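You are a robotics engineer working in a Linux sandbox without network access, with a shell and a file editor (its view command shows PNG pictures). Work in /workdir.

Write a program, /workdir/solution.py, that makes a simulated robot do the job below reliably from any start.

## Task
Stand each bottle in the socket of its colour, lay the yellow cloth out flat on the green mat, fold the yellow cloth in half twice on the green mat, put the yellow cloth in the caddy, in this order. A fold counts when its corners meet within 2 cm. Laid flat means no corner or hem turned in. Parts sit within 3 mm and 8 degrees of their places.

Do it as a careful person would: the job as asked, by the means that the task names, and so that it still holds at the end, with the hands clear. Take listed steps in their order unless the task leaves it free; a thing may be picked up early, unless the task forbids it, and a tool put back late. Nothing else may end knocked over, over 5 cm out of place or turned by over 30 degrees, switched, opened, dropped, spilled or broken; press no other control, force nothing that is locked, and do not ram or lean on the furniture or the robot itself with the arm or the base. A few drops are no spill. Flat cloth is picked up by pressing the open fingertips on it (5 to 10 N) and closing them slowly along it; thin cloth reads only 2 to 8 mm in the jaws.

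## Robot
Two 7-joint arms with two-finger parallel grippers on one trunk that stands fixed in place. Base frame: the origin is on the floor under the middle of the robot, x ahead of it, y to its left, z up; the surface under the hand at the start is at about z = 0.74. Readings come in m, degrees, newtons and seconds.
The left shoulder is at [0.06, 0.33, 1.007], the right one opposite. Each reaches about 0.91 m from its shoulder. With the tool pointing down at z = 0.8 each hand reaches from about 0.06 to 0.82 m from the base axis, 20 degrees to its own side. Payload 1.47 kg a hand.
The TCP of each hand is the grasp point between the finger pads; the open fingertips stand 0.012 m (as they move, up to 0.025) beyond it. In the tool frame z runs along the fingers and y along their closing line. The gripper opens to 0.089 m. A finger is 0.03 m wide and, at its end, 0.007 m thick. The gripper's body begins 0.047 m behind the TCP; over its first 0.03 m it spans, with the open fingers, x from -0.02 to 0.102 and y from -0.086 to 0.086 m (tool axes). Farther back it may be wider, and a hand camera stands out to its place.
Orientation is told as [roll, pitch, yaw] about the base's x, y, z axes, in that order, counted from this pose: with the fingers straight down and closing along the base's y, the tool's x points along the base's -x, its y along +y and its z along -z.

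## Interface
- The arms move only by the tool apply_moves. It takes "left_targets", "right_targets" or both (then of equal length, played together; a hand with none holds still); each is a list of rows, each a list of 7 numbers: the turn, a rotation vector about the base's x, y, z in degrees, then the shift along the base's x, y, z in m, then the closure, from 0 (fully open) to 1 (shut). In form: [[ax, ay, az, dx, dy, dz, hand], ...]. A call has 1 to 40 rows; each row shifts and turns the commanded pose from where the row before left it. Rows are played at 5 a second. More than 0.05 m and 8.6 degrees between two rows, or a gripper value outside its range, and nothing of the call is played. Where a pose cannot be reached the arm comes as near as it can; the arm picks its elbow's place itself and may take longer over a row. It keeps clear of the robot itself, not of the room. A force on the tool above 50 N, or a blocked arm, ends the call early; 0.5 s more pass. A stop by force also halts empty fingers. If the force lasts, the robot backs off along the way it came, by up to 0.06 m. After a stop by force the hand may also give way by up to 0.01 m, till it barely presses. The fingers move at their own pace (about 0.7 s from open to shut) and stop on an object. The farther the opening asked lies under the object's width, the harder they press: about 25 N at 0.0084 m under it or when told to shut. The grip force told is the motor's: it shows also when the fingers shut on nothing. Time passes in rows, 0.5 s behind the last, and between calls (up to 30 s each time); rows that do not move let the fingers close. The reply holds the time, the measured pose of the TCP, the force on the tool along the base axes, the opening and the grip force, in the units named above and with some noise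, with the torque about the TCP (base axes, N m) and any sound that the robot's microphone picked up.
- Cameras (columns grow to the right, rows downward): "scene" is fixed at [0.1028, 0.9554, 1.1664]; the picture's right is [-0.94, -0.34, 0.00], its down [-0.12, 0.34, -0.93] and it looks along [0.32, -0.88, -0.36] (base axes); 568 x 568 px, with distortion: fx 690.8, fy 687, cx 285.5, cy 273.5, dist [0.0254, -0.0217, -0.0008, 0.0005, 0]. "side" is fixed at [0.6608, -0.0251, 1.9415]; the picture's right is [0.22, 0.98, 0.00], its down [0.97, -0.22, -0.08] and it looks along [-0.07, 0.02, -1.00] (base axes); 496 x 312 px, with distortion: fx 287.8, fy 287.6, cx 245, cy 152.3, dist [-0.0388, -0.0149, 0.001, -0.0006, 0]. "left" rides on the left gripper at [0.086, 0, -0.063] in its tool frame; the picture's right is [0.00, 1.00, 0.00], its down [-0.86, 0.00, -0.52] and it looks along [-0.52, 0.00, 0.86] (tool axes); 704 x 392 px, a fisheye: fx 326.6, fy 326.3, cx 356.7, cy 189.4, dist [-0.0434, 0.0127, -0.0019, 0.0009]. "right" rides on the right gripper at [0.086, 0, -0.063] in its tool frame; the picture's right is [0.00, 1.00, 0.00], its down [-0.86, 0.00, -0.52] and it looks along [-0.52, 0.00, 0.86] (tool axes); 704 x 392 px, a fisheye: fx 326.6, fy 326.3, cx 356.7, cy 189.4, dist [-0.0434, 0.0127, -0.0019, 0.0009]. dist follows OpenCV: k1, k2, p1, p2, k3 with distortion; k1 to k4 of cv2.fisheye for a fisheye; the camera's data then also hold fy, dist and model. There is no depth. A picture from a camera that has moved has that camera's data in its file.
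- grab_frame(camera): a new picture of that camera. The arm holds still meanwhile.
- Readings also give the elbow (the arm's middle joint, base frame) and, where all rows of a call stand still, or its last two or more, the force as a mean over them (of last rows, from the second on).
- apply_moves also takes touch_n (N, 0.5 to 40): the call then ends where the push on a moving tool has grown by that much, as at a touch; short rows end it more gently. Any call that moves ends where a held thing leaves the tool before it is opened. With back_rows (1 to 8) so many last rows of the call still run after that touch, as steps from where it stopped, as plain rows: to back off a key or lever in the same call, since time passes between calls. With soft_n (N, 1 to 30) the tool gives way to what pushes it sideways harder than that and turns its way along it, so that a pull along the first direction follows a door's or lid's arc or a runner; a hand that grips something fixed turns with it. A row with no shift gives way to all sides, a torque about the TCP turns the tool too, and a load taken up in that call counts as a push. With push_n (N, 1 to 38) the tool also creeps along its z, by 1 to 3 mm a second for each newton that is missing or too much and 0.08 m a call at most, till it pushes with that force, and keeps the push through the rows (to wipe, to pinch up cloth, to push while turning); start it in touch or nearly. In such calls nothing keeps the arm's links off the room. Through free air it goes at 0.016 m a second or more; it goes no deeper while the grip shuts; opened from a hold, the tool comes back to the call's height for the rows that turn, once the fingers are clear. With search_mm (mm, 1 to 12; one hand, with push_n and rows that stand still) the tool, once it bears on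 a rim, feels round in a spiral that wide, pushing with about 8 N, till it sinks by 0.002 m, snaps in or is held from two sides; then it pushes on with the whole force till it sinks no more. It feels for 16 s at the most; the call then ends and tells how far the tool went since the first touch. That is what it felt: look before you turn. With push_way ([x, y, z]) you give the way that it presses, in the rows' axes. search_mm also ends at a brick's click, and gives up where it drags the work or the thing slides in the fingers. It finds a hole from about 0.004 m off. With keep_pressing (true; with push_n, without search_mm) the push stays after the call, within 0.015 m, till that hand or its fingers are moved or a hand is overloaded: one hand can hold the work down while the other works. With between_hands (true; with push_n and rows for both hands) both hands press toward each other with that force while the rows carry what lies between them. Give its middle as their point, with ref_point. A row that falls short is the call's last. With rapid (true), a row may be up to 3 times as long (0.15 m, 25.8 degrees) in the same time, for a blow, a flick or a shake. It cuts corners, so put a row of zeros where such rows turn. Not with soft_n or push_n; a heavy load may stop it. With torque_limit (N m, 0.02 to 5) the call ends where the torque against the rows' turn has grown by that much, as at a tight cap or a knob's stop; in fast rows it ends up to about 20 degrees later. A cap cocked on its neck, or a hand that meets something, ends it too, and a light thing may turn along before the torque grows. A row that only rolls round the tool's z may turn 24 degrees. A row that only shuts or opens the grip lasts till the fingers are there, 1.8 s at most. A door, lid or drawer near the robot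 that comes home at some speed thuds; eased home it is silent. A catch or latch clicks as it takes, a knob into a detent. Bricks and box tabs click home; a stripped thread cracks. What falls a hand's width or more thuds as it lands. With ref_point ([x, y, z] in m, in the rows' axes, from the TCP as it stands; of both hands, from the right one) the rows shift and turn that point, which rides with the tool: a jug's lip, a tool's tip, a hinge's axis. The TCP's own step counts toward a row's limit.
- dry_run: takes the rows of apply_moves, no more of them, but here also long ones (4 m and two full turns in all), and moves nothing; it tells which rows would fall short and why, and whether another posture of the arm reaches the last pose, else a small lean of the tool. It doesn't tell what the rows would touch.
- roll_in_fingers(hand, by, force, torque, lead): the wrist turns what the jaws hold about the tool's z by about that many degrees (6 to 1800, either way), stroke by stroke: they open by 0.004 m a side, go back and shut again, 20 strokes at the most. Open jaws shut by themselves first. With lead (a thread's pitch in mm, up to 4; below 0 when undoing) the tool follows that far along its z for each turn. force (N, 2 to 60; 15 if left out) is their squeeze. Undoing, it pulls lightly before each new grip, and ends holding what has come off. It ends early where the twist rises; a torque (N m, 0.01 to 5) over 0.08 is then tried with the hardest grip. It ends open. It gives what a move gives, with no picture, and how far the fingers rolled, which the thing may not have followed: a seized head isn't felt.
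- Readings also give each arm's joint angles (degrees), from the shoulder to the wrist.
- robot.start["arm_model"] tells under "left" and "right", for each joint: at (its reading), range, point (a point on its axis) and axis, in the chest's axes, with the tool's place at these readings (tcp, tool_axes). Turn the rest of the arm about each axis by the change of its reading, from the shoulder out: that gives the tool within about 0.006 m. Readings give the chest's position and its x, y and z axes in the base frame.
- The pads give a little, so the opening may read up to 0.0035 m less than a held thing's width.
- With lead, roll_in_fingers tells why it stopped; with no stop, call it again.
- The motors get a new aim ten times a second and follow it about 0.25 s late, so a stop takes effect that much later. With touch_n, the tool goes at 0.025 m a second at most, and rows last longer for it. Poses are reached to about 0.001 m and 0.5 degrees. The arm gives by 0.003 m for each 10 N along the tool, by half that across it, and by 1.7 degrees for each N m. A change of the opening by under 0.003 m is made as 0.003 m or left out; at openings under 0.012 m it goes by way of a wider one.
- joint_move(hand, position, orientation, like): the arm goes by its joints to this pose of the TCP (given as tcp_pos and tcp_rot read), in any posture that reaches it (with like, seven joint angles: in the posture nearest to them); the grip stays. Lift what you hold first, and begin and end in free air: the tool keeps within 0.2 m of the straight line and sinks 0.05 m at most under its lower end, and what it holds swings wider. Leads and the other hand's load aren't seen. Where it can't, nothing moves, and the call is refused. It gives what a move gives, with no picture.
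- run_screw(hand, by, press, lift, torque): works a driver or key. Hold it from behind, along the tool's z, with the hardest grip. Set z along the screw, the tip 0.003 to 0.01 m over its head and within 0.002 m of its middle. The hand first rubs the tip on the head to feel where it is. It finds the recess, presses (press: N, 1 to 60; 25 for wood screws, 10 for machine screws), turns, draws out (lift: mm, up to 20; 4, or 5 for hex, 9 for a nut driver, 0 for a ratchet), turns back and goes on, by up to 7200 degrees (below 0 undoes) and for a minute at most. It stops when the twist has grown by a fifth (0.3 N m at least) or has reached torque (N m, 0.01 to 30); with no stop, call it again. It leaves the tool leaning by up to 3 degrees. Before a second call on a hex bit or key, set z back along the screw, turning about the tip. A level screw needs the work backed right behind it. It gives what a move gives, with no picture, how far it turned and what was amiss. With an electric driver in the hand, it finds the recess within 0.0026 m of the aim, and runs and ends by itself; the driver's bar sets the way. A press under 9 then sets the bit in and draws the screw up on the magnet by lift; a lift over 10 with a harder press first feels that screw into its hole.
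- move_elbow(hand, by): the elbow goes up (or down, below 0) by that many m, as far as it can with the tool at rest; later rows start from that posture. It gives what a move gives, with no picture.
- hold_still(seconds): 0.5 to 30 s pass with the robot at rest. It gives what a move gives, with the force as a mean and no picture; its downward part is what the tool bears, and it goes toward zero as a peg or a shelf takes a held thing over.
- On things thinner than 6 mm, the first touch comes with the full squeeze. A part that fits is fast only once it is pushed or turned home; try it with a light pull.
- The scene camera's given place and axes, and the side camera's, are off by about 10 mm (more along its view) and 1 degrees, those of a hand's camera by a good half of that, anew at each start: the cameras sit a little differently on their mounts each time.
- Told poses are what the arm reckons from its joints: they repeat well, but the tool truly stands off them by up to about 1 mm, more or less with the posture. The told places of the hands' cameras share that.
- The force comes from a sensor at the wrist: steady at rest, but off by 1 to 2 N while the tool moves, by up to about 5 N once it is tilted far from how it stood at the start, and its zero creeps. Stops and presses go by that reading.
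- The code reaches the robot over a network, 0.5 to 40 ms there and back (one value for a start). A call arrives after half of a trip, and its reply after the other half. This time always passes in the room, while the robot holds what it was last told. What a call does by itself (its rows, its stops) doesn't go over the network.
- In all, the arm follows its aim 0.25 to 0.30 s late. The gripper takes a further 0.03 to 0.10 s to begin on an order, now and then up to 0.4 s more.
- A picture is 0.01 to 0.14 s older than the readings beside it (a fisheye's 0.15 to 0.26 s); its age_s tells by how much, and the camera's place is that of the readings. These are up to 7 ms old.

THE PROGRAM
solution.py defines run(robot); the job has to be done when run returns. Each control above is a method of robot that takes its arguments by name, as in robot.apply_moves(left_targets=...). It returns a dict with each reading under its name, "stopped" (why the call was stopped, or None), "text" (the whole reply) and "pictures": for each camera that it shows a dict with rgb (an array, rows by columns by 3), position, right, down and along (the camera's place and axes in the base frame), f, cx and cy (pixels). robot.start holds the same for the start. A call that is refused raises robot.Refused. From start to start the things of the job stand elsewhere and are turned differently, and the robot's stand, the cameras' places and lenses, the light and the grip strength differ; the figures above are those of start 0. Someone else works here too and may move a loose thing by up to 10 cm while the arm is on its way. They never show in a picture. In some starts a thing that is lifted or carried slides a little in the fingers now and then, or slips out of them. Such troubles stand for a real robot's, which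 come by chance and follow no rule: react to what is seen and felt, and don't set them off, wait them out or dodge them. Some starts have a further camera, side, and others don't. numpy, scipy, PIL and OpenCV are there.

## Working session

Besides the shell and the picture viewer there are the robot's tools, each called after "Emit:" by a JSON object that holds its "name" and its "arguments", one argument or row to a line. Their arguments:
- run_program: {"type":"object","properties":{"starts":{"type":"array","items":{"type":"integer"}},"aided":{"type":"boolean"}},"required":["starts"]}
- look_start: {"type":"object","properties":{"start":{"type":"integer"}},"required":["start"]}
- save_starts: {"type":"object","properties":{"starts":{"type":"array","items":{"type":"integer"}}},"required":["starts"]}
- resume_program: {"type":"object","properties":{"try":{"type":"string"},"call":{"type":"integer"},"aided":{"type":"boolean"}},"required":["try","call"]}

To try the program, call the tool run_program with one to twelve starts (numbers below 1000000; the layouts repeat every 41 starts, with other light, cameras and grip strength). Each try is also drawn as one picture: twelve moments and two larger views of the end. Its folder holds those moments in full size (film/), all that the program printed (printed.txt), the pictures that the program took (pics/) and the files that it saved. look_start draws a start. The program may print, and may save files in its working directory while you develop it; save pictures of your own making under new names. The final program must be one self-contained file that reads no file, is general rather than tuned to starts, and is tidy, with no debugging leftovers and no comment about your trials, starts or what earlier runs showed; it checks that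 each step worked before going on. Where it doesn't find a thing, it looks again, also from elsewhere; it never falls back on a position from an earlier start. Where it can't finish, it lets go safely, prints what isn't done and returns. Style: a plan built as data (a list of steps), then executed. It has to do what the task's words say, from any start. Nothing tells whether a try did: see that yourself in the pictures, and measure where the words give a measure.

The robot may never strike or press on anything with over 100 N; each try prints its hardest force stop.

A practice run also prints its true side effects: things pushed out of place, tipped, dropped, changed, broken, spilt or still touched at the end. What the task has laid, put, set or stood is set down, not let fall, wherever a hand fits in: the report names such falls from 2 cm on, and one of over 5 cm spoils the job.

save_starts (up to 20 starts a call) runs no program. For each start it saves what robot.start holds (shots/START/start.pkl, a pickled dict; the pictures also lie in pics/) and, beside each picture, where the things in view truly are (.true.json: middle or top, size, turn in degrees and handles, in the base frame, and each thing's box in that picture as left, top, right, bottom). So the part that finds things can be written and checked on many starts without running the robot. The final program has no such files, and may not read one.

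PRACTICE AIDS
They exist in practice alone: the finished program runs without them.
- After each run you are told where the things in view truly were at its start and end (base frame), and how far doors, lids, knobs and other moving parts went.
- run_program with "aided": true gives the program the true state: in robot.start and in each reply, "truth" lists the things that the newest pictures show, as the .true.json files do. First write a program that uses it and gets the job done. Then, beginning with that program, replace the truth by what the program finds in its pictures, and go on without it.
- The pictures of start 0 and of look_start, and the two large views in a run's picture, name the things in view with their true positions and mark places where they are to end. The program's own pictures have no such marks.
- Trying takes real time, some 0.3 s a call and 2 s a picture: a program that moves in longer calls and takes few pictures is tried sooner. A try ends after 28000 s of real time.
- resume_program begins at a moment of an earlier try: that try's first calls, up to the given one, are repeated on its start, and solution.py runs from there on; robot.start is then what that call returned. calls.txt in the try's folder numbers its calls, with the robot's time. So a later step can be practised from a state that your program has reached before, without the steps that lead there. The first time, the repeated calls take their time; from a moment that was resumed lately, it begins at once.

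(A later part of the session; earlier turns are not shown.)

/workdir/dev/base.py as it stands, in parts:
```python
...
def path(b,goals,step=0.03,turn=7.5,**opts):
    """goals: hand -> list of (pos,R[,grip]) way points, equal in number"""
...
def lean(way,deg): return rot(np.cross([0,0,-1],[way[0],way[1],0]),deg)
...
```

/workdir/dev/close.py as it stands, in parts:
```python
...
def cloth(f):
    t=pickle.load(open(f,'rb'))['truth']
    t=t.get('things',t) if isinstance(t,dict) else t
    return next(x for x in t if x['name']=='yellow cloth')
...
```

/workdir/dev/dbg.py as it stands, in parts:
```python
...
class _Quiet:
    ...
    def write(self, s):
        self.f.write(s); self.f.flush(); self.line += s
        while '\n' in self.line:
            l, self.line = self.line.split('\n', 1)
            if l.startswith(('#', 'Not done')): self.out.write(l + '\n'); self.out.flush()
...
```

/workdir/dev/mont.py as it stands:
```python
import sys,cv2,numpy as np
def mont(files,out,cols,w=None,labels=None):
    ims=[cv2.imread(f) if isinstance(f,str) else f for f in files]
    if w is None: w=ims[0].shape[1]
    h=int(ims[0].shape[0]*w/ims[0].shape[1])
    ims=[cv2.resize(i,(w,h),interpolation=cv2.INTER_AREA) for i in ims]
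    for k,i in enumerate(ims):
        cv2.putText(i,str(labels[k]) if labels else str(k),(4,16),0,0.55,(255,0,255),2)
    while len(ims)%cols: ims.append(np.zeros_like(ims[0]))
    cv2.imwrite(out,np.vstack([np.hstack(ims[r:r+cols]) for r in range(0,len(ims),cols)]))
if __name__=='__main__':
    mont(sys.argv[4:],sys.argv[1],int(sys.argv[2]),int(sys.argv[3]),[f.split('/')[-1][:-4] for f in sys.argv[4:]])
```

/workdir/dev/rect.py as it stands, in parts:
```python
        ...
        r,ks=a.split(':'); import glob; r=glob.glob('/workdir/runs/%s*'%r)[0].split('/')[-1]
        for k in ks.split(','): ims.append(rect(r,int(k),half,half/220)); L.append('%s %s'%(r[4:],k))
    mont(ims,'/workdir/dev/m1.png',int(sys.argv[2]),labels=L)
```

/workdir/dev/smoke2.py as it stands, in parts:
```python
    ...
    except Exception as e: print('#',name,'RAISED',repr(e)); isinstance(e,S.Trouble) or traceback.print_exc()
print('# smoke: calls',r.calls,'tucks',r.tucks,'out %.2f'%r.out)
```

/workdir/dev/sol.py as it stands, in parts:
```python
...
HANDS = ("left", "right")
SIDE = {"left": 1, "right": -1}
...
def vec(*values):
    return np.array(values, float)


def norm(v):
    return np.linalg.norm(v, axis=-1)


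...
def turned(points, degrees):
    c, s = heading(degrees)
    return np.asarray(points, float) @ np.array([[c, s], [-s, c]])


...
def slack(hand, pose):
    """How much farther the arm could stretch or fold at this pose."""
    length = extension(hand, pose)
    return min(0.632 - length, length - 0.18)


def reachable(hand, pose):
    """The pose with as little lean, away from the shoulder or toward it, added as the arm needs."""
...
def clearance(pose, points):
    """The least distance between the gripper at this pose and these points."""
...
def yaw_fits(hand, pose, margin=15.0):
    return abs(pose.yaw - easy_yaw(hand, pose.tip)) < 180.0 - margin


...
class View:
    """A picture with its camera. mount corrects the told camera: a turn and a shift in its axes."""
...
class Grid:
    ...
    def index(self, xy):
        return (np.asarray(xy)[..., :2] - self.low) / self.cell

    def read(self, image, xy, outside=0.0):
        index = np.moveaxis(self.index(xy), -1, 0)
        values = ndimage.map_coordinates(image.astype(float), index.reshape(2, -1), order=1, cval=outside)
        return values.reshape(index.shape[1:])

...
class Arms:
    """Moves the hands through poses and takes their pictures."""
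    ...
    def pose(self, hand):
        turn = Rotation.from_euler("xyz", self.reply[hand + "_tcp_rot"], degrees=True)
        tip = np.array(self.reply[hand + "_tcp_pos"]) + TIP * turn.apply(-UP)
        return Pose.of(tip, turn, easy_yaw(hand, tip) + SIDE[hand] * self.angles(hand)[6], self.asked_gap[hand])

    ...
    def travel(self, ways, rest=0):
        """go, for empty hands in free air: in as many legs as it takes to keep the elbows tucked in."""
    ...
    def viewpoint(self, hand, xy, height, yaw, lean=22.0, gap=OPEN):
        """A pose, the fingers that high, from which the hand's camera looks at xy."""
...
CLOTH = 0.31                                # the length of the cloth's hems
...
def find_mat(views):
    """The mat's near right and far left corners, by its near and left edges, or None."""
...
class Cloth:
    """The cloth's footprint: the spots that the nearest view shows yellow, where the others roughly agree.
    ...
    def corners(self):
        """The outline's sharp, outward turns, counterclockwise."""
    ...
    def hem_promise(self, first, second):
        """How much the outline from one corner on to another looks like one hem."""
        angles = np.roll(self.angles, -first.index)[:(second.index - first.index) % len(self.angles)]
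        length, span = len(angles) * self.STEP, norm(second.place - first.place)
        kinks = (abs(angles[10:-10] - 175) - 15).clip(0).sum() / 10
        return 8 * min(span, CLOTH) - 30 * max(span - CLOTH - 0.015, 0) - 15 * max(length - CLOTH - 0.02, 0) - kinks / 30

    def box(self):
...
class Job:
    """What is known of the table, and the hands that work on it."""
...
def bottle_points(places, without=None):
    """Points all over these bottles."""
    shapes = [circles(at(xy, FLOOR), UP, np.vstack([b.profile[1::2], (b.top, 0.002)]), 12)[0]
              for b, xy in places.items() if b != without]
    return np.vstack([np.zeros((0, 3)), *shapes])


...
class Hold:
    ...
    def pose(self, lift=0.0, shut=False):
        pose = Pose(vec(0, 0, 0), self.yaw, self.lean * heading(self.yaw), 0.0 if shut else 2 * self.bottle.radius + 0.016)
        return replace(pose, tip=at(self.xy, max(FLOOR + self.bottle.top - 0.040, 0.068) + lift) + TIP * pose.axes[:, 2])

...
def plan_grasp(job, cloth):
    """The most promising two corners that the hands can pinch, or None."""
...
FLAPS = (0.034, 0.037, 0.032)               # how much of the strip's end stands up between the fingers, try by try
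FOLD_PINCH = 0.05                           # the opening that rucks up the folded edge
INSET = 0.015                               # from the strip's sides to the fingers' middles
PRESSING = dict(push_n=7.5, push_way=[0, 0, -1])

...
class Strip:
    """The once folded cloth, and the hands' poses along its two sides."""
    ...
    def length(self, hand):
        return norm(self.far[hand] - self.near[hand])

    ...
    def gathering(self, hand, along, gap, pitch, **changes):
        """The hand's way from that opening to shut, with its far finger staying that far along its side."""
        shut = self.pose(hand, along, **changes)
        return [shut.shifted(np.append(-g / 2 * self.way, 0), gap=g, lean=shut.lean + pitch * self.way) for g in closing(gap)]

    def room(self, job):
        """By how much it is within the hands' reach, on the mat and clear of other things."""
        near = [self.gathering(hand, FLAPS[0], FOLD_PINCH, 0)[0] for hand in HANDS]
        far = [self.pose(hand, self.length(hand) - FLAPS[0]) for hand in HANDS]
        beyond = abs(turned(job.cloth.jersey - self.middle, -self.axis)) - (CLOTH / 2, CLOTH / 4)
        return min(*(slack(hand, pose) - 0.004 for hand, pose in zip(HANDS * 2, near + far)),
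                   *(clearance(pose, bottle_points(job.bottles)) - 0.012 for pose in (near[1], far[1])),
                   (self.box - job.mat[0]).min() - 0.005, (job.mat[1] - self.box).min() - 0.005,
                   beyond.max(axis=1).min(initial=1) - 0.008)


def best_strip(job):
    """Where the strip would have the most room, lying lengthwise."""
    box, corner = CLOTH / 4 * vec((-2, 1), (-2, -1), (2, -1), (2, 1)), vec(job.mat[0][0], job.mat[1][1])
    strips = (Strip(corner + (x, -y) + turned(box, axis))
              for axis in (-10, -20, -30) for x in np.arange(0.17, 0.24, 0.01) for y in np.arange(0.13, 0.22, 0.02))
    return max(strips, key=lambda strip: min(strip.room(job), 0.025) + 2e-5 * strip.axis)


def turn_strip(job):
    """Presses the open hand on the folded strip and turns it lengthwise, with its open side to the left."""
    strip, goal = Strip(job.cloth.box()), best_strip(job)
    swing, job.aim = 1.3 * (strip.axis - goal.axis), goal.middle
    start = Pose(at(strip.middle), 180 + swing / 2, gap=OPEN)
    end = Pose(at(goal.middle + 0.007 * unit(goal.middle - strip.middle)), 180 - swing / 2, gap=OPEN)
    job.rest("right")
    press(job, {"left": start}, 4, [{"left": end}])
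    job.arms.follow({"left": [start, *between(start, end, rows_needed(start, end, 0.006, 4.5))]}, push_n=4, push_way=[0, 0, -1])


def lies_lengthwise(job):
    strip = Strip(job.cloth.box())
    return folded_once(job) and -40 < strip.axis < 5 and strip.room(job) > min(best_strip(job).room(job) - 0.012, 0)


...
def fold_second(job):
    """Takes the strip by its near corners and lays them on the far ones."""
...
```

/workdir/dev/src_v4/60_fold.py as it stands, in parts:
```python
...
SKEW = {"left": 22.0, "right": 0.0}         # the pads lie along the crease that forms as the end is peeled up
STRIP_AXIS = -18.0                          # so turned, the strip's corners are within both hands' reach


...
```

View /workdir/dev/m1.png

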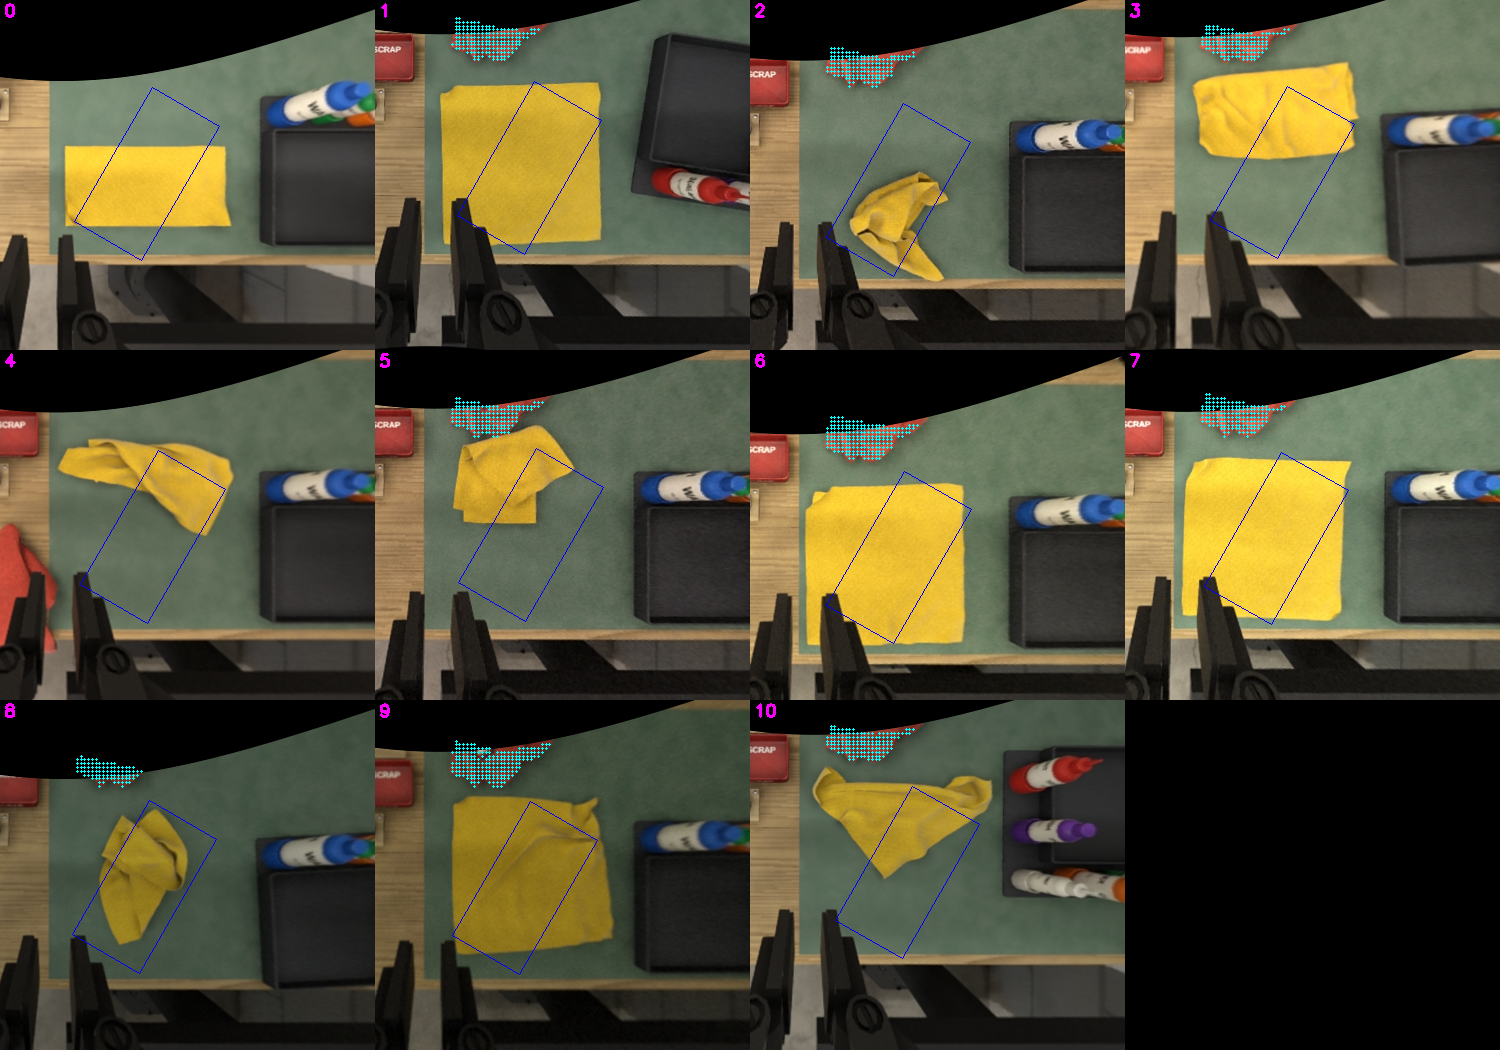

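```bash
cd /workdir/dev; cat > o2.py <<'E'
exec(open('/workdir/dev/sol.py').read())
box=CLOTH/4*vec((-2, 1), (-2, -1), (2, -1), (2, 1))
for n,l in ((0.24,0.4),(0.24,0.5),(0.29,0.5),(0.34,0.4),(0.34,0.5)):
  for axis,x,y in ((-10,0.175,0.165),(-20,0.18,0.165),(-20,0.18,0.19),(-30,0.185,0.19),(-20,0.21,0.165),(-40,0.185,0.2)):
    s=Strip(vec(n+x,l-y)+turned(box,axis)); near=[s.gathering(h,FLAPS[0],FOLD_PINCH,0)[0] for h in HANDS]; far=[s.pose(h,s.length(h)-FLAPS[0]) for h in HANDS]
    print(n,l,axis,x,y,[round(slack(h,p)*1000) for h,p in zip(HANDS*2,near+far)],'lean',[round(norm(reachable(h,p).lean)) for h,p in zip(HANDS*2,near+far)],'mat',round((s.box[:,0].min()-n)*1000),round((l-s.box[:,1].max())*1000),'far',round((s.box[:,0].max()-n)*1000), 'yaw',[yaw_fits(h,p) for h,p in zip(HANDS*2,near+far)].count(False))
E
python3 o2.py; grep -a "r\[" /workdir/runs/124_start44/log.txt | tail -4 | cut -c1-330
```

```text
0.24 0.4 -10 0.175 0.165 [-32, 152, 219, 47] lean [8, 2, 2, 2] mat 9 62 far 341 yaw 1
0.24 0.4 -20 0.18 0.165 [-7, 126, 205, 68] lean [3, 2, 2, 2] mat 8 39 far 352 yaw 1
0.24 0.4 -20 0.18 0.19 [-8, 149, 201, 86] lean [3, 2, 2, 2] mat 8 64 far 352 yaw 1
0.24 0.4 -30 0.185 0.19 [19, 121, 189, 106] lean [2, 2, 2, 2] mat 12 45 far 358 yaw 1
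0.24 0.4 -20 0.21 0.165 [22, 115, 175, 47] lean [2, 2, 2, 2] mat 38 39 far 382 yaw 1
0.24 0.4 -40 0.185 0.2 [44, 103, 181, 136] lean [2, 2, 2, 2] mat 16 41 far 354 yaw 2
0.24 0.5 -10 0.175 0.165 [-10, 57, 218, -28] lean [4, 2, 2, 9] mat 9 62 far 341 yaw 1
0.24 0.5 -20 0.18 0.165 [20, 31, 209, -7] lean [2, 2, 2, 4] mat 8 39 far 352 yaw 1
0.24 0.5 -20 0.18 0.19 [10, 55, 210, 13] lean [2, 2, 2, 2] mat 8 64 far 352 yaw 1
0.24 0.5 -30 0.185 0.19 [42, 26, 202, 33] lean [2, 2, 2, 2] mat 12 45 far 358 yaw 2
0.24 0.5 -20 0.21 0.165 [47, 22, 179, -26] lean [2, 2, 2, 8] mat 38 39 far 382 yaw 1
0.24 0.5 -40 0.185 0.2 [66, 8, 201, 63] lean [2, 2, 2, 2] mat 16 41 far 354 yaw 2
0.29 0.5 -10 0.175 0.165 [36, 40, 168, -60] lean [2, 2, 2, 16] mat 9 62 far 341 yaw 1
0.29 0.5 -20 0.18 0.165 [66, 15, 159, -39] lean [2, 2, 2, 11] mat 8 39 far 352 yaw 1
0.29 0.5 -20 0.18 0.19 [57, 38, 160, -21] lean [2, 2, 2, 7] mat 8 64 far 352 yaw 1
0.29 0.5 -30 0.185 0.19 [89, 10, 152, 0] lean [2, 2, 2, 3] mat 12 45 far 358 yaw 2
0.29 0.5 -20 0.21 0.165 [94, 3, 129, -60] lean [2, 2, 2, 16] mat 38 39 far 382 yaw 1
0.29 0.5 -40 0.185 0.2 [113, -8, 151, 30] lean [2, 4, 2, 2] mat 16 41 far 354 yaw 2
0.34 0.4 -10 0.175 0.165 [68, 109, 120, -26] lean [2, 2, 2, 8] mat 9 62 far 341 yaw 0
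0.34 0.4 -20 0.18 0.165 [92, 85, 106, -6] lean [2, 2, 2, 4] mat 8 39 far 352 yaw 1
0.34 0.4 -20 0.18 0.19 [92, 107, 102, 10] lean [2, 2, 2, 2] mat 8 64 far 352 yaw 1
0.34 0.4 -30 0.185 0.19 [119, 80, 91, 30] lean [2, 2, 2, 2] mat 12 45 far 358 yaw 1
0.34 0.4 -20 0.21 0.165 [122, 70, 76, -29] lean [2, 2, 2, 9] mat 38 39 far 382 yaw 1
0.34 0.4 -40 0.185 0.2 [144, 62, 85, 60] lean [2, 2, 2, 2] mat 16 41 far 354 yaw 2
0.34 0.5 -10 0.175 0.165 [83, 20, 119, -94] lean [2, 2, 2, 25] mat 9 62 far 341 yaw 0
0.34 0.5 -20 0.18 0.165 [113, -5, 109, -73] lean [2, 4, 2, 19] mat 8 39 far 352 yaw 1
0.34 0.5 -20 0.18 0.19 [105, 18, 110, -56] lean [2, 2, 2, 15] mat 8 64 far 352 yaw 1
0.34 0.5 -30 0.185 0.19 [136, -10, 102, -35] lean [2, 5, 2, 10] mat 12 45 far 358 yaw 1
0.34 0.5 -20 0.21 0.165 [141, -18, 79, -95] lean [2, 6, 2, 25] mat 38 39 far 382 yaw 1
0.34 0.5 -40 0.185 0.2 [161, -28, 102, -5] lean [2, 9, 2, 4] mat 16 41 far 354 yaw 2
   . n3 t322.3 r2 l[0.5737, 0.3815, 0.9879] y211 l[8.0, -4.0] F[0.0, -0.1, -0.1] g34.4 b[0.47 1.28] p[0.47 1.28] r[0.5528, 0.1795, 0.988] y-244 l[14.0, 8.0] F[-0.4, -0.3, 0.4] g34.0 b[-0.17  1.24] p[-0.17  1.24] 
   . n3 t323.7 r2 l[0.5557, 0.4093, 1.0121] y200 l[13.0, -2.0] F[-0.2, -0.1, 0.0] g27.4 b[0.49 1.27] p[0.49 1.27] r[0.542, 0.1603, 1.0117] y-222 l[16.0, 5.0] F[-0.6, -1.0, 0.0] g28.1 b[-0.19  1.26] p[-0.19  1.26] 
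   . n3 t325.6 r2 l[0.5368, 0.4381, 1.0358] y190 l[17.0, -1.0] F[0.1, -0.3, -0.1] g20.4 b[0.51 1.26] p[0.51 1.26] r[0.5308, 0.1428, 1.0356] y-201 l[19.0, 3.0] F[-0.4, -0.4, 0.2] g20.0 b[-0.2   1.27] p[-0.2   1.27] 
   . n5 t327.4 r2 l[0.5195, 0.4651, 1.0595] y180 l[22.0, -0.0] F[-0.1, -0.3, -0.1] g13.7 b[0.52 1.24] p[0.53 1.24] r[0.5199, 0.1254, 1.0595] y-180 l[22.0, 0.0] F[-0.5, -0.6, 0.3] g13.7 b[-0.22  1.28] p[-0.22  1.28] 
```

```bash
cd /workdir/dev; python3 - <<'E'
p='src/60_fold.py'; s=open(p).read()
a=s.index('    def room(self'); b=s.index('def turn_strip')
s=s[:a]+'''    def room(self, job):
        """By how much it is on the mat, clear of other things and within reach; at its far end the hands may lean."""
        near = {hand: self.gathering(hand, FLAPS[0], FOLD_PINCH, 0)[0] for hand in HANDS}
        far = self.pose("right", self.length("right") - FLAPS[0])
        beyond = abs(turned(job.cloth.jersey - self.middle, -self.axis)) - (CLOTH / 2, CLOTH / 4)
        return min(*(slack(hand, pose) - 0.002 for hand, pose in near.items()), (slack("right", far) + 0.09) / 2,
                   *(clearance(reachable("right", pose), bottle_points(job.bottles)) - 0.012 for pose in (near["right"], far)),
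                   (self.box - job.mat[0]).min() - 0.002, (job.mat[1] - self.box).min() - 0.002,
                   beyond.max(axis=1).min(initial=1) - 0.008)


def best_strip(job):
    """Where the strip would have the most room, lying lengthwise."""
    box = vec(job.mat[0][0], job.mat[1][1]) + turned(CLOTH / 4 * vec((-2, 1), (-2, -1), (2, -1), (2, 1)), STRIP_AXIS)
    strips = (Strip(box + (x, -y)) for x in np.arange(0.18, 0.24, 0.005) for y in np.arange(0.14, 0.23, 0.01))
    return max(strips, key=lambda strip: strip.room(job))


'''+s[b:]
s=s.replace("1.3 * (strip.axis - goal.axis)","1.3 * (strip.axis - STRIP_AXIS)").replace("-40 < strip.axis < 5 and","abs(strip.axis - STRIP_AXIS) < 8 and")
s=s.replace("PRESSING = ","STRIP_AXIS = -18.0                          # so turned, the strip's corners are within both hands' reach\nPRESSING = ")
open(p,'w').write(s)
E
./mk.sh; python3 o1.py; cat > o3.py <<'E'
import types,sys
from mock import *
S=types.ModuleType('S'); sys.modules['S']=S; exec(compile(open('/workdir/dev/sol.py').read(),'sol.py','exec'),S.__dict__)
S.yellow_share=lambda *a:0; S.Arms.look=lambda *a:None
box=S.CLOTH/4*S.vec((-2, 1), (-2, -1), (2, -1), (2, 1))
class M(Mock):
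    def put(self,h):
        super().put(h); ch=self.ch[h]; ex=np.maximum(self.q[h]-ch.range[:,1],ch.range[:,0]-self.q[h]); W=self.__dict__.setdefault('W',{})
        if ex.max()>W.get(h,(-99,))[0]: W[h]=(round(ex.max()),int(ex.argmax())+1,self.calls)
for n,l,x,y in ((0.24,0.4,.2,.17),(0.24,0.5,.2,.19),(0.29,0.5,.19,.21),(0.34,0.4,.19,.19),(0.34,0.5,.185,.22)):
  for axis in (-10,-18,-26):
    r=M(); job=S.Job(r); b=S.vec(n+x,l-y)+S.turned(box,axis); job.cloth=types.SimpleNamespace(box=lambda:b)
    job.look_with_both=None; job.arms.travel({h: job.arms.viewpoint(h, b.mean(0) + S.vec(0, S.SIDE[h] * 0.17), 0.32, 180.0 * S.SIDE[h], gap=0.014) for h in S.HANDS}); r.W={}
    try: S.fold_second(job)
    except Exception as e: print(repr(e))
    print(n,l,axis,r.W,r.calls,'out %.2f'%r.out)
E
python3 o3.py
```

```text
120 0.332 0.516 axis -18 [ 0.19 -0.2 ] room 0.012 21 0.068 0.6s
121 0.344 0.501 axis -18 [ 0.195 -0.22 ] room 0.017 164 0.386 0.5s
122 0.29 0.513 axis -18 [ 0.19 -0.18] room 0.016 143 0.387 0.5s
123 0.335 0.495 axis -18 [ 0.18 -0.17] room 0.007 135 0.395 0.5s
124 0.296 0.504 axis -18 [ 0.195 -0.18 ] room 0.020 26 0.044 0.4s
125 0.29 0.498 axis -18 [ 0.19 -0.17] room 0.014 149 0.387 0.4s
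126 0.245 0.492 axis -18 [ 0.19 -0.15] room 0.016 184 0.387 0.4s
127 0.293 0.507 axis -18 [ 0.19 -0.18] room 0.013 149 0.384 0.5s
128 0.296 0.501 axis -18 [ 0.19 -0.17] room 0.012 88 0.381 0.5s
130 0.284 0.51 axis -18 [ 0.19 -0.18] room 0.017 189 0.393 0.4s
131 0.335 0.495 axis -18 [ 0.185 -0.17 ] room 0.007 136 0.395 0.5s
0.24 0.4 -10 {'right': (-5, 7, 14), 'left': (-7, 4, 6)} 19 out 0.44
0.24 0.4 -18 {'right': (-10, 7, 2), 'left': (-10, 4, 9)} 19 out 0.44
0.24 0.4 -26 {'right': (-6, 7, 3), 'left': (-13, 4, 6)} 19 out 0.44
0.24 0.5 -10 {'right': (-3, 7, 11), 'left': (-9, 4, 5)} 18 out 0.44
0.24 0.5 -18 {'right': (-6, 7, 13), 'left': (-12, 4, 4)} 18 out 0.44
0.24 0.5 -26 {'right': (0, 7, 14), 'left': (-17, 4, 9)} 19 out 0.44
0.29 0.5 -10 {'right': (-8, 7, 11), 'left': (-15, 4, 3)} 18 out 0.44
0.29 0.5 -18 {'right': (-7, 7, 13), 'left': (-19, 4, 8)} 18 out 0.44
0.29 0.5 -26 {'right': (-1, 7, 12), 'left': (-23, 4, 6)} 19 out 0.44
0.34 0.4 -10 {'right': (-12, 7, 11), 'left': (-24, 4, 5)} 18 out 0.44
0.34 0.4 -18 {'right': (-7, 7, 15), 'left': (-27, 4, 8)} 18 out 0.44
0.34 0.4 -26 {'right': (-10, 7, 12), 'left': (-30, 4, 3)} 18 out 0.44
0.34 0.5 -10 {'right': (-9, 7, 13), 'left': (-23, 4, 3)} 18 out 0.44
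0.34 0.5 -18 {'right': (-4, 7, 15), 'left': (-27, 4, 5)} 18 out 0.44
0.34 0.5 -26 {'right': (-2, 7, 12), 'left': (-31, 4, 6)} 19 out 0.44
```

```bash
cd /workdir; for r in runs/064_start12[0-3]; do grep -a -n "^==" $r/log.txt | awk '{print $2,$4}' | tr '\n' ';' | cut -c1-420; echo; grep -a "# real" $r/printed.txt; wc -l < $r/calls.txt; done; python3 - <<'E'
import glob,os,time
for r in ('064_start120','064_start121'):
    fs=sorted(glob.glob('/workdir/runs/%s/v*.pkl'%r)); t0=os.path.getmtime(fs[0]); print([(i+1,int(os.path.getmtime(f)-t0)) for i,f in enumerate(fs)][::4])
E
nproc
```

```text
stand_bottle 48.1;stand_bottle 82.5;stand_bottle 117.7;stand_bottle 148.3;stand_bottle 181.8;stand_bottle 211.9;stand_bottle 242.7;flatten 281.6;flatten 330.0;flatten 358.8;flatten 400.0;flatten 436.8;draw_back 436.8;flatten 454.0;iron 454.0;iron 468.9;iron 479.8;flatten 499.5;iron 499.5;flatten 525.5;flatten 565.3;draw_back 565.3;fold_first 579.9;

# real 1164
300
stand_bottle 42.7;stand_bottle 70.2;stand_bottle 103.1;stand_bottle 123.2;stand_bottle 154.2;stand_bottle 195.1;stand_bottle 232.3;make_room 277.4;flatten 308.1;flatten 354.3;flatten 397.8;flatten 437.6;draw_back 437.6;flatten 451.9;iron 451.9;iron 469.6;fold_first 491.7;fold_second 535.9;even_out 581.6;even_out 618.1;flatten 654.7;unfold 654.7;shake_out 654.7;flatten 675.0;flatten 710.2;flatten 747.5;draw_back 747.5

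# real 1412
380
stand_bottle 43.0;stand_bottle 78.6;stand_bottle 110.7;stand_bottle 142.8;stand_bottle 177.1;stand_bottle 208.3;flatten 250.8;flatten 290.7;flatten 325.8;flatten 361.7;flatten 399.2;draw_back 399.2;flatten 414.1;iron 414.1;flatten 438.2;iron 438.2;fold_first 458.7;fold_second 498.8;stow 540.4;even_out 585.3;even_out 589.1;flatten 592.9;unfold 592.9;shake_out 592.9;flatten 622.4;

# real 1367
337
stand_bottle 39.4;stand_bottle 71.6;stand_bottle 99.0;stand_bottle 130.7;stand_bottle 162.0;stand_bottle 198.7;make_room 242.2;flatten 277.6;flatten 324.9;flatten 365.2;flatten 401.4;flatten 441.2;draw_back 441.2;fold_first 457.3;fold_second 492.6;put_caddy_back 538.6;stow 567.3;even_out 612.4;even_out 617.0;make_room 621.7;flatten 653.4;unfold 653.4;shake_out 653.4;flatten 675.7;flatten 708.5;flatten 749.3;

# real 1634
390
[(1, 0), (5, 31), (9, 79), (13, 164), (17, 248), (21, 323), (25, 361), (29, 589), (33, 799), (37, 893), (41, 1017), (45, 1152)]
[(1, 0), (5, 25), (9, 62), (13, 136), (17, 206), (21, 280), (25, 340), (29, 386), (33, 632), (37, 745), (41, 863), (45, 1090), (49, 1206), (53, 1375)]
2
```

```bash
cd /workdir; for r in runs/064_start1*; do echo ${r: -3} $(grep -a -E "^# (look|TROUBLE)" $r/printed.txt | sed -E 's/^# look ([0-9]+)\+* ([a-z_]+)([^ ]*) A([0-9.]+)( box [0-9 ]+)?( f[0-9]+)?[^|]*\|?([0-9.]*).*/\1:\2\3=\7\6/; s/^# TROUBLE ([a-z_]+) (.{0,22}).*/!\2/; s/spread//; s/fold_/F/' | tr '\n' ' ' | cut -c1-420); done; cat dev/summ.py | head -30
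```

```text
120 !the purple bottle slid 26:stand_bottle=0.32 28:(2,0)=0.50 !the fingers missed the 30:(2,1)=0.51 32:(2,3)=0.40 34:(3?,0)=0.96 36:draw_back=0.97 38:iron=0.99 40:iron=0.99 42:(0,3)=0.97 44:draw_back=1.00 46:Ffirst=0.53
121 !the white bottle slid 26:stand_bottle=0.32 30:make_room=0.32 32:(2,0)=0.53 34:(2?,1)=0.87 36:(3,0)=0.97 38:draw_back=0.98 40:iron=1.00 42:Ffirst=0.52 44:Fsecond=0.28 46:even_out=0.29 48:even_out=0.33 !the fingers missed the !the fingers missed the !the fingers missed the 50:shake_out=0.33 52:(2?,0?)=0.65 54:(3,0)=0.97 56:draw_back=0.99
122 24:stand_bottle=0.33 26:(2,0?)=0.35 28:(2?,1)=0.78 30:(3?,0)=0.86 32:(0,1)=0.98 34:draw_back=1.00 36:iron=1.00 38:iron=1.00 40:Ffirst=0.52 42:Fsecond=0.27 46:stow=0.27 !the hands can't get at 48:even_out=0.27 !the hands can't get at 50:even_out=0.27 52:shake_out=0.27 !stopped in row 10 (lef 54:(2?,0)=0.24
123 24:stand_bottle=0.32 28:make_room=0.32 30:(2,0)=0.51 32:(2?,1)=0.80 34:(3?,0)=0.87 36:(0,1)=0.98 38:draw_back=1.00 40:Ffirst=0.53 42:Fsecond=0.27 46:put_caddy_back=0.27 50:stow=0.28 !the hands can't get at 52:even_out=0.28 !the hands can't get at 54:even_out=0.28 58:make_room=0.28 !the fingers missed the !the fingers missed the !the fingers missed the 60:shake_out=0.29 !the fingers missed the 62:(1?,3?)=0.28 64:(1?,3
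124 !the red bottle slid in !the green bottle slid 28:stand_bottle=0.30 30:(2,3)=0.96 32:draw_back=0.99 34:Ffirst=0.51 36:Fsecond=0.31 38:even_out=0.28 !the fingers missed the 40:even_out=0.28 42:shake_out=0.42 44:(0,2)=0.39 !the cloth slipped from 46:(0,2)=0.31 48:(2?,0?)=0.50 50:(2,3)=0.37 52:(1?,3?)=0.46 54:(2,3?)=0.35
125 24:stand_bottle=0.27 !the fingers missed the 26:(2,0)=0.33 28:(2,0?)=0.46 30:(2,1)=0.95 32:draw_back=0.97 34:iron=0.98 36:flatten=0.98 38:(2,1)=0.98 40:Ffirst=0.50 42:Fsecond=0.28 44:even_out=0.28 !the fingers missed som 46:even_out=0.28 !the cloth slipped from !the cloth slipped from !the cloth slipped from 48:shake_out=0.27 50:(0?,2?)=0.31
126 24:stand_bottle=0.30 26:(2,3)=0.96 28:draw_back=0.98 30:iron=1.00 32:Ffirst=0.51 34:Fsecond=0.27 36:even_out=0.28 !the fingers missed som 38:even_out=0.28 !the cloth slipped from !the cloth slipped from !the cloth slipped from 40:shake_out=0.27 42:(1?,3?)=0.29 44:(0?,3?)=0.39 46:(1,3?)=0.41 48:(1?,2)=0.98 50:draw_back=0.98
127 24:stand_bottle=0.32 26:(2,3)=0.97 28:draw_back=0.98 30:iron=0.99 32:Ffirst=0.52 34:Fsecond=0.27 38:stow=0.24 !the hands can't get at 40:even_out=0.24 42:even_out=0.25 !the fingers missed the !the fingers missed the !the fingers missed the 44:shake_out=0.25 46:(1?,3?)=0.38 48:(1,2)=0.66 50:(2?,3)=0.93 52:(3,0)=0.98 54:draw_back=0.99
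128 24:stand_bottle=0.32 28:make_room=0.32 30:(3,2?)=0.98 32:draw_back=1.00 34:iron=1.00 36:Ffirst=0.53 38:Fsecond=0.27 40:even_out=0.30 !the fingers missed the !the fingers missed the !the fingers missed the 42:shake_out=0.31 44:(0?,2?)=0.70 46:(3,2)=0.98 48:draw_back=0.99 50:iron=1.00 52:Ffirst=0.51 54:Fsecond=0.28 56:even_out=0.29 58:even_out=0.30 60:shake_out=0.30
129 !a bottle is not to be !a bottle is not to be !stopped in row 3 (righ !a bottle is not to be
130 24:stand_bottle=0.29 26:(2,0)=0.50 28:(2,1)=0.87 30:(3?,0)=0.87 32:(3?,2?)=0.84 34:(2?,1)=0.83 36:shake_out=0.32 38:(3?,1?)=0.48 40:(0,1?)=0.73 42:(3,2?)=0.90
131 24:stand_bottle=0.31 28:make_room=0.31 30:(2?,0)=0.54 32:(2?,1)=0.74 34:(3?,0)=0.83 36:(2?,1)=0.87 38:(3?,0)=0.86 40:(2?,1)=0.87 42:(3?,0)=0.88 44:shake_out=0.25 46:(0?,2?)=0.42
import json,pickle,glob,os,sys
import numpy as np
for s in sorted(int(x) for x in os.listdir('shots')):
    d=pickle.load(open(f'shots/{s}/start.pkl','rb'))
    T={}
    for f in glob.glob(f'shots/{s}/pics/*.true.json'):
        for t in json.load(open(f))['things']: T[t['name']]=t
    c=T['yellow cloth'];m=T['green mat'];k=T['care caddy']
    print(s,'side' in d['pictures'],'mat',m['top'],m['yaw'],'caddy',k['centre'][:2],k['yaw'],'cloth',c['centre'][:2],c['lies_open'],c['top_z'],[n for n in T if 'bottle' not in n and n not in('yellow cloth','green mat','care caddy','caddy','folded red jersey')], d['left_tcp_rot'])
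```

```bash
cd /workdir/dev; sed -i 's/half,half\/220/half,half\/150/' rect.py; python3 rect.py 0.22 5 064_start130:25,27,29,31,33 064_start131:31,33,35,37,39 064_start122:27,29,31 064_start123:31,33
```

```text
(no output)
```

View /workdir/dev/m1.png

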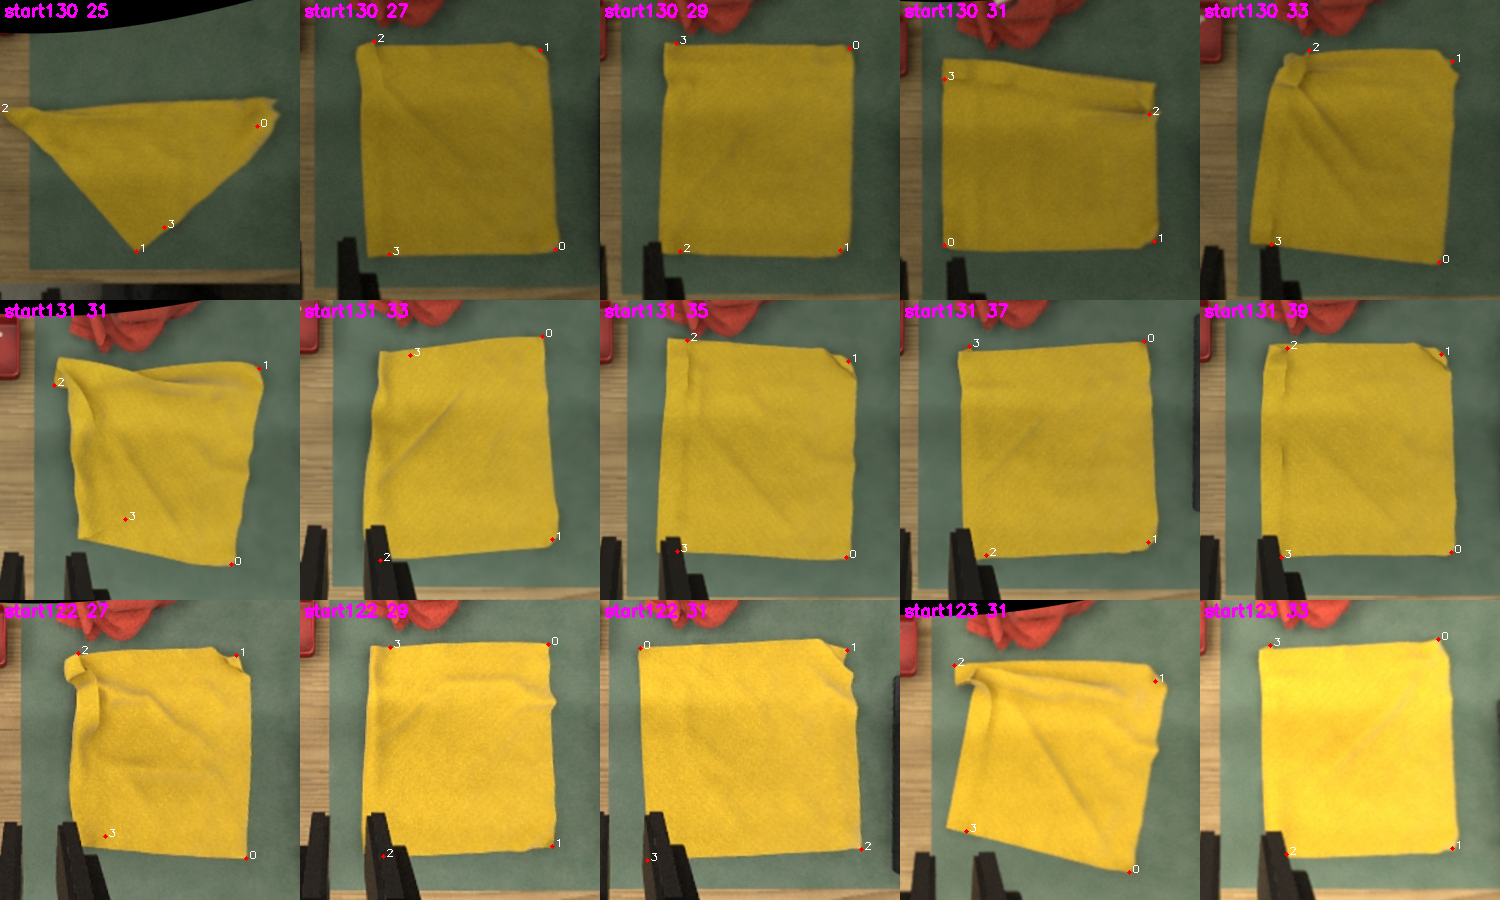

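```bash
cd /workdir/dev; python3 - <<'E'
p='src/25_cloth.py'; s=open(p).read()
s=s.replace('''        return 8 * min(span, CLOTH) - 30 * max(span - CLOTH - 0.015, 0) - 15 * max(length - CLOTH - 0.02, 0) - kinks / 30
''','''        too_long = 30 * max(span - CLOTH - 0.015, 0) + 15 * max(length - CLOTH - 0.02, 0)
        too_short = np.clip(100 * (CLOTH - 0.012 - length), 0, 2.5) * np.clip((self.area / CLOTH ** 2 - 0.7) / 0.1, 0, 1)
        return 8 * min(span, CLOTH) - too_long - too_short - kinks / 30
''')
open(p,'w').write(s)
E
./mk.sh; cat > o4.py <<'E'
import sys,pickle,glob,types,time; exec(open('/workdir/dev/sol.py').read())
def load(f):
    d=pickle.load(open(f,'rb')); v=View(d['picture'],d['mount']); v.d=d; return v
for a in sys.argv[1:]:
    r,ks=a.split(':'); r='/workdir/runs/'+r; L=lambda k: load(r+'/v%03d.pkl'%k)
    job=types.SimpleNamespace(); job.mat=find_mat([L(1),L(2)]); job.bottles={}; job.caddy=vec(0.4,-0.1,0)
    for k in map(int,ks.split(',')):
        vs=[L(k),L(k+1)]; job.cloth=c=Cloth(vs,job.mat); K=np.array(next(t for t in vs[0].d['truth'] if t['name']=='yellow cloth')['own_corners'])[:,:2]
        job.laid_by=sorted([x.place for x in c.corners()],key=lambda p:-p[0])[:2]
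        g=plan_grasp(job,c); print(r[-3:],k,'%.2f'%(c.area/CLOTH**2),[(int(np.argmin(norm(K-x.place))),int(1000*norm(K-x.place).min())) for x in g.corners],'%.1f'%g.worth,len(job.cloth.jersey))
E
python3 o4.py 064_start130:27,29,31,33 064_start131:31,33,35,37,39 064_start122:27,29 064_start123:31,33; sed -n 1,223p src/20_caddy.py
```

```text
130 27 0.90 [(3, 32), (0, 3)] 3.7 192
130 29 0.90 [(3, 15), (2, 29)] 3.3 191
130 31 0.87 [(0, 7), (1, 9)] 3.3 189
130 33 0.86 [(3, 30), (0, 2)] 4.1 184
131 31 0.76 [(3, 76), (0, 3)] 3.1 133
131 33 0.86 [(0, 3), (1, 11)] 3.5 143
131 35 0.91 [(3, 29), (0, 4)] 4.5 139
131 37 0.90 [(3, 14), (2, 27)] 3.2 145
131 39 0.90 [(3, 24), (0, 1)] 2.4 137
122 27 0.81 [(3, 54), (0, 4)] 3.2 165
122 29 0.89 [(0, 1), (1, 6)] 5.1 162
123 31 0.83 [(1, 27), (0, 9)] 3.7 140
123 33 0.90 [(0, 3), (1, 4)] 4.6 128


# ---------------------------------------------------------------- seeing the caddy and the bottles

FLOOR = 0.004                               # the caddy's floor, above the table
RIM = 0.031                                 # the top of the sockets and of the tray's wall
TRAY = vec(0.105, 0.116)                    # half the tray's inside; the caddy's axes start at its middle
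CADDY_BOX = (vec(-0.109, -0.192), vec(0.181, 0.120))


@dataclass(frozen=True)
class Bottle:
    name: str
    hue: float
    radius: float
    height: float                           # of its cap's top
    nozzle: float
    socket: tuple                           # in the caddy's axes

    @property
    def shoulder(self):
        return self.height - 0.0225

    @property
    def top(self):
        return self.height + self.nozzle

    @property
    def profile(self):
        """Circles (height, radius) that make up its shape."""
        return np.array([*((z, self.radius) for z in np.linspace(0.001, self.shoulder, 16)),
                         (self.shoulder + 0.0055, 0.87 * self.radius),
                         *((self.height - z, 0.011) for z in (0.0115, 0.008, 0.004, 0.0))])


BOTTLES = (
    Bottle("red", 4, 0.021, 0.097, 0.017, (-0.0497, -0.154)),
    Bottle("purple", 276, 0.018, 0.101, 0.0, (0.0503, -0.154)),
    Bottle("white", None, 0.0155, 0.093, 0.017, (0.1453, -0.1534)),
    Bottle("blue", 219, 0.0225, 0.118, 0.0, (0.145, 0.0846)),
    Bottle("orange", 24, 0.020, 0.108, 0.0, (0.1452, -0.0694)),
    Bottle("green", 132, 0.0155, 0.093, 0.017, (0.1452, 0.0086)),
)
SOCKET_PLAY, SOCKET_WALL = 0.0017, 0.0033


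def in_caddy(caddy, local):
    """Base-frame places of points given in the axes of the caddy (x, y, yaw)."""
    return caddy[:2] + turned(local, caddy[2])


def caddy_corners(caddy):
    (x0, y0), (x1, y1) = CADDY_BOX
    return in_caddy(caddy, np.array([(x0, y0), (x1, y0), (x1, y1), (x0, y1)]))


def circles(base, axis, profile, count=40):
    """Points on circles round an axis, and their outward directions."""
    first = unit(np.cross(axis, vec(0.3, 1, 0.01)))
    around = heading(np.arange(count) * 360.0 / count) @ np.array([first, np.cross(axis, first)])
    points = base + profile[:, :1, None] * axis + profile[:, 1:, None] * around
    return points.reshape(-1, 3), np.tile(around, (len(profile), 1))


def depth_in_discs(view, points, base, axis, profile):
    """How far inside each circle the line of sight to each point passes."""
    rays = points - view.place
    reach = ((base - view.place) @ axis + profile[:, 0]) / (rays @ axis)[:, None]
    crossings = view.place + reach[..., None] * rays[:, None]
    return profile[:, 1] - norm(crossings - base - profile[:, :1] * axis)


def outline(view, base, profile, axis=UP):
    """Points on the outline of a turned shape as the view sees it, and their outward directions."""
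    points, outward = circles(base, axis, profile)
    free = depth_in_discs(view, points, base, axis, profile).max(axis=1) < 0.0001
    return points[free], outward[free]


def socket_outline(view, base, bottle):
    """The outline of a socket and of the floor seen through it."""
    inner = bottle.radius + SOCKET_PLAY
    points, outward = outline(view, base, np.array([(z, inner + SOCKET_WALL) for z in np.linspace(0, RIM - FLOOR, 6)]))
    bore = np.array([(0, inner), (RIM - FLOOR, inner)])
    edge, away = circles(base, UP, bore)
    open_ = depth_in_discs(view, edge, base, UP, bore).min(axis=1) > -0.0001
    return np.vstack([points, edge[open_]]), np.vstack([outward, -away[open_]])


def measure_edges(view, hue, points, outward, reach):
    """Finds where the colour ends near each point. Gives which were found, their pixels and normals."""
    pixels = view.project(points)
    tangent = np.cross(outward, UP)
    normals = unit(across(view.project(points + 0.001 * tangent) - pixels))
    normals *= np.sign(((view.project(points + 0.001 * outward) - pixels) * normals).sum(axis=1))[:, None]
    steps = np.arange(-reach - 2, reach + 2.1, 0.5)
    line = pixels[:, None] + steps[:, None] * normals[:, None]
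    rgb = sample(view.rgb, line)
    if hue is None:
        strength = rgb.min(axis=2)
    else:
        tint = cv2.cvtColor(np.float32([[[hue, 1, 1]]]), cv2.COLOR_HSV2RGB)[0, 0]
        strength = rgb @ unit(tint - tint.mean())
    drop = strength[:, :-4] - strength[:, 4:]
    own = sample(view.colour(hue), line)
    best = np.argmax(drop * np.exp(-0.5 * (steps[2:-2] / reach) ** 2), axis=1).clip(2, drop.shape[1] - 3)
    rows = np.arange(len(best))
    before, middle, after = (drop[rows, best + k] for k in (-1, 0, 1))
    bend = np.maximum(2 * middle - before - after, 1e-6)
    offset = steps[best + 2] + 0.5 * np.clip(0.5 * (after - before) / bend, -1, 1)
    found = (middle > 10) & (own[rows, best - 1] > 0.4) & (own[rows, best + 6] < 0.5) & view.inside(pixels)
    return found, pixels + offset[:, None] * normals, normals


def spot_caddy(views):
    """The rough pose of the caddy, by its six rings, or None."""
    grid = Grid((0.15, -0.5), (1.0, 0.6), 0.003)
    pixels = [v.project(at(grid.xy, RIM)) for v in views]
    maps = []
    for bottle in BOTTLES:
        r = bottle.radius + SOCKET_PLAY
        scores = []
        for view, px in zip(views, pixels):
            own = sample(view.colour(bottle.hue), px)
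            scores.append(grid.ring_mean(own, r - 0.002, r + 0.004) - 0.5 * grid.ring_mean(own, 0, 0.5 * r)
                          - grid.ring_mean(own, r + 0.012, r + 0.020))
        maps.append(ndimage.gaussian_filter(ndimage.maximum_filter(np.max(scores, axis=0).clip(0), 5), 1.5))
    best = (0.0, None)
    for yaw in range(0, 360, 3):
        total = sum(np.roll(m, np.round(-turned(b.socket, yaw) / grid.cell).astype(int), (0, 1))
                    for m, b in zip(maps, BOTTLES))
        xy, score = grid.peak(total)
        if score > best[0]:
            best = (score, vec(*xy, yaw))
    return best[1]


def fit_caddy(views, caddy, mounts=(), reaches=(9, 4, 2.5)):
    """Refines the caddy's pose, and these camera mounts with it. Gives the pose and the count of edges that agree."""
    def unpack(x):
        for k, mount in enumerate(mounts):
            mount[:] = x[4 + 6 * k:10 + 6 * k]
        return x[:3]

    def misfit(x):
        pose = unpack(x)
        parts = [((view.project(at(in_caddy(pose, local[:, :2]), local[:, 2:])) - pixels) * normals).sum(axis=1) + x[3]
                 for view, local, pixels, normals in edges]
        return np.concatenate([*parts, (x - start)[:4] / vec(0.02, 0.02, 5, 1), x[4:] / spread])

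    spread = np.tile([0.009] * 3 + [0.005] * 3, len(mounts))
    x = start = np.concatenate([caddy, [0.0], *mounts])
    for reach in reaches:
        edges = []
        for view in views:
            rows = []
            for bottle in BOTTLES:
                points, outward = socket_outline(view, at(in_caddy(x[:3], bottle.socket), FLOOR), bottle)
                found, pixels, normals = measure_edges(view, bottle.hue, points, outward, reach)
                local = np.column_stack([turned(points[:, :2] - x[:2], -x[2]), points[:, 2] - TABLE])
                rows.append(np.hstack([local, pixels, normals])[found])
            edges.append((view, *np.split(np.vstack(rows), [3, 5], axis=1)))
        fit = least_squares(misfit, x, loss="cauchy", f_scale=reach / 4, x_scale="jac")
        x = fit.x
        unpack(x)
    return x[:3], int((abs(fit.fun[:-len(x)]) < 1).sum())


def fit_place(views, hue, shape, xy, reaches=(9, 4, 2.5)):
    """Refines the place of a thing whose outline shape(view, xy) gives. Also gives the share that agrees."""
    def misfit(x):
        parts = [((view.project(points + vec(*x[:2], 0)) - pixels) * normals).sum(axis=1) + x[2]
                 for view, points, pixels, normals in edges]
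        return np.concatenate([*parts, x / vec(0.01, 0.01, 0.1)])

    for reach in reaches:
        edges, expected = [], 0
        for view in views:
            points, outward = shape(view, xy)
            found, pixels, normals = measure_edges(view, hue, points, outward, reach)
            edges.append((view, points[found], pixels[found], normals[found]))
            expected += view.inside(pixels).sum()
        fit = least_squares(misfit, np.zeros(3), loss="cauchy", f_scale=reach / 4, x_scale="jac")
        xy = xy + fit.x[:2]
    return xy, (abs(fit.fun[:-3]) < 1.5).sum() / max(expected, 12)


def fit_bottle(views, bottle, xy):
    """The place of a standing bottle, by the part of it above the label."""
    def shape(view, xy):
        points, outward = outline(view, at(xy, FLOOR), bottle.profile)
        upper = points[:, 2] > TABLE + FLOOR + bottle.shoulder - (0.035 if bottle.hue is None else 0.008)
        return points[upper], outward[upper]

    return fit_place(views, bottle.hue, shape, xy)


def find_bottles(views, near, within):
    """The places of the standing bottles that these views show within that distance of a point."""
    grid = Grid(np.asarray(near) - within, np.asarray(near) + within, 0.003)
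    taken = [np.zeros(v.hue.shape, np.uint8) for v in views]
    places = {}
    for bottle in sorted(BOTTLES, key=lambda b: b.hue is None):
        score, r = 0, bottle.radius
        for view, mask in zip(views, taken):
            own = view.colour(bottle.hue) * (mask == 0 if bottle.hue is None else 1)
            shoulder = sample(own, view.project(at(grid.xy, FLOOR + bottle.shoulder + 0.004)))
            cap = sample(own, view.project(at(grid.xy, FLOOR + bottle.height)))
            score = score + (grid.ring_mean(shoulder, 0, 0.85 * r) * grid.ring_mean(cap, 0, 0.009)
                             - grid.ring_mean(shoulder, r + 0.004, r + 0.011)).clip(0)
        tries = []
        for _ in range(3):
            xy, value = grid.peak(score)
            if value > 0.15:
                tries.append(fit_bottle(views, bottle, xy))
            score = score * (norm(grid.xy - xy) > 0.015)
        xy, share = max(tries, key=lambda t: t[1], default=(None, 0))
        if share > 0.35:
            places[bottle] = xy
            for view, mask in zip(views, taken):
                shape = view.project(circles(at(xy, FLOOR), UP, bottle.profile + (0, 0.002))[0])
                cv2.fillConvexPoly(mask, cv2.convexHull(np.int32(shape)), 1)
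    return {b: places[b] for b in BOTTLES if b in places}
```

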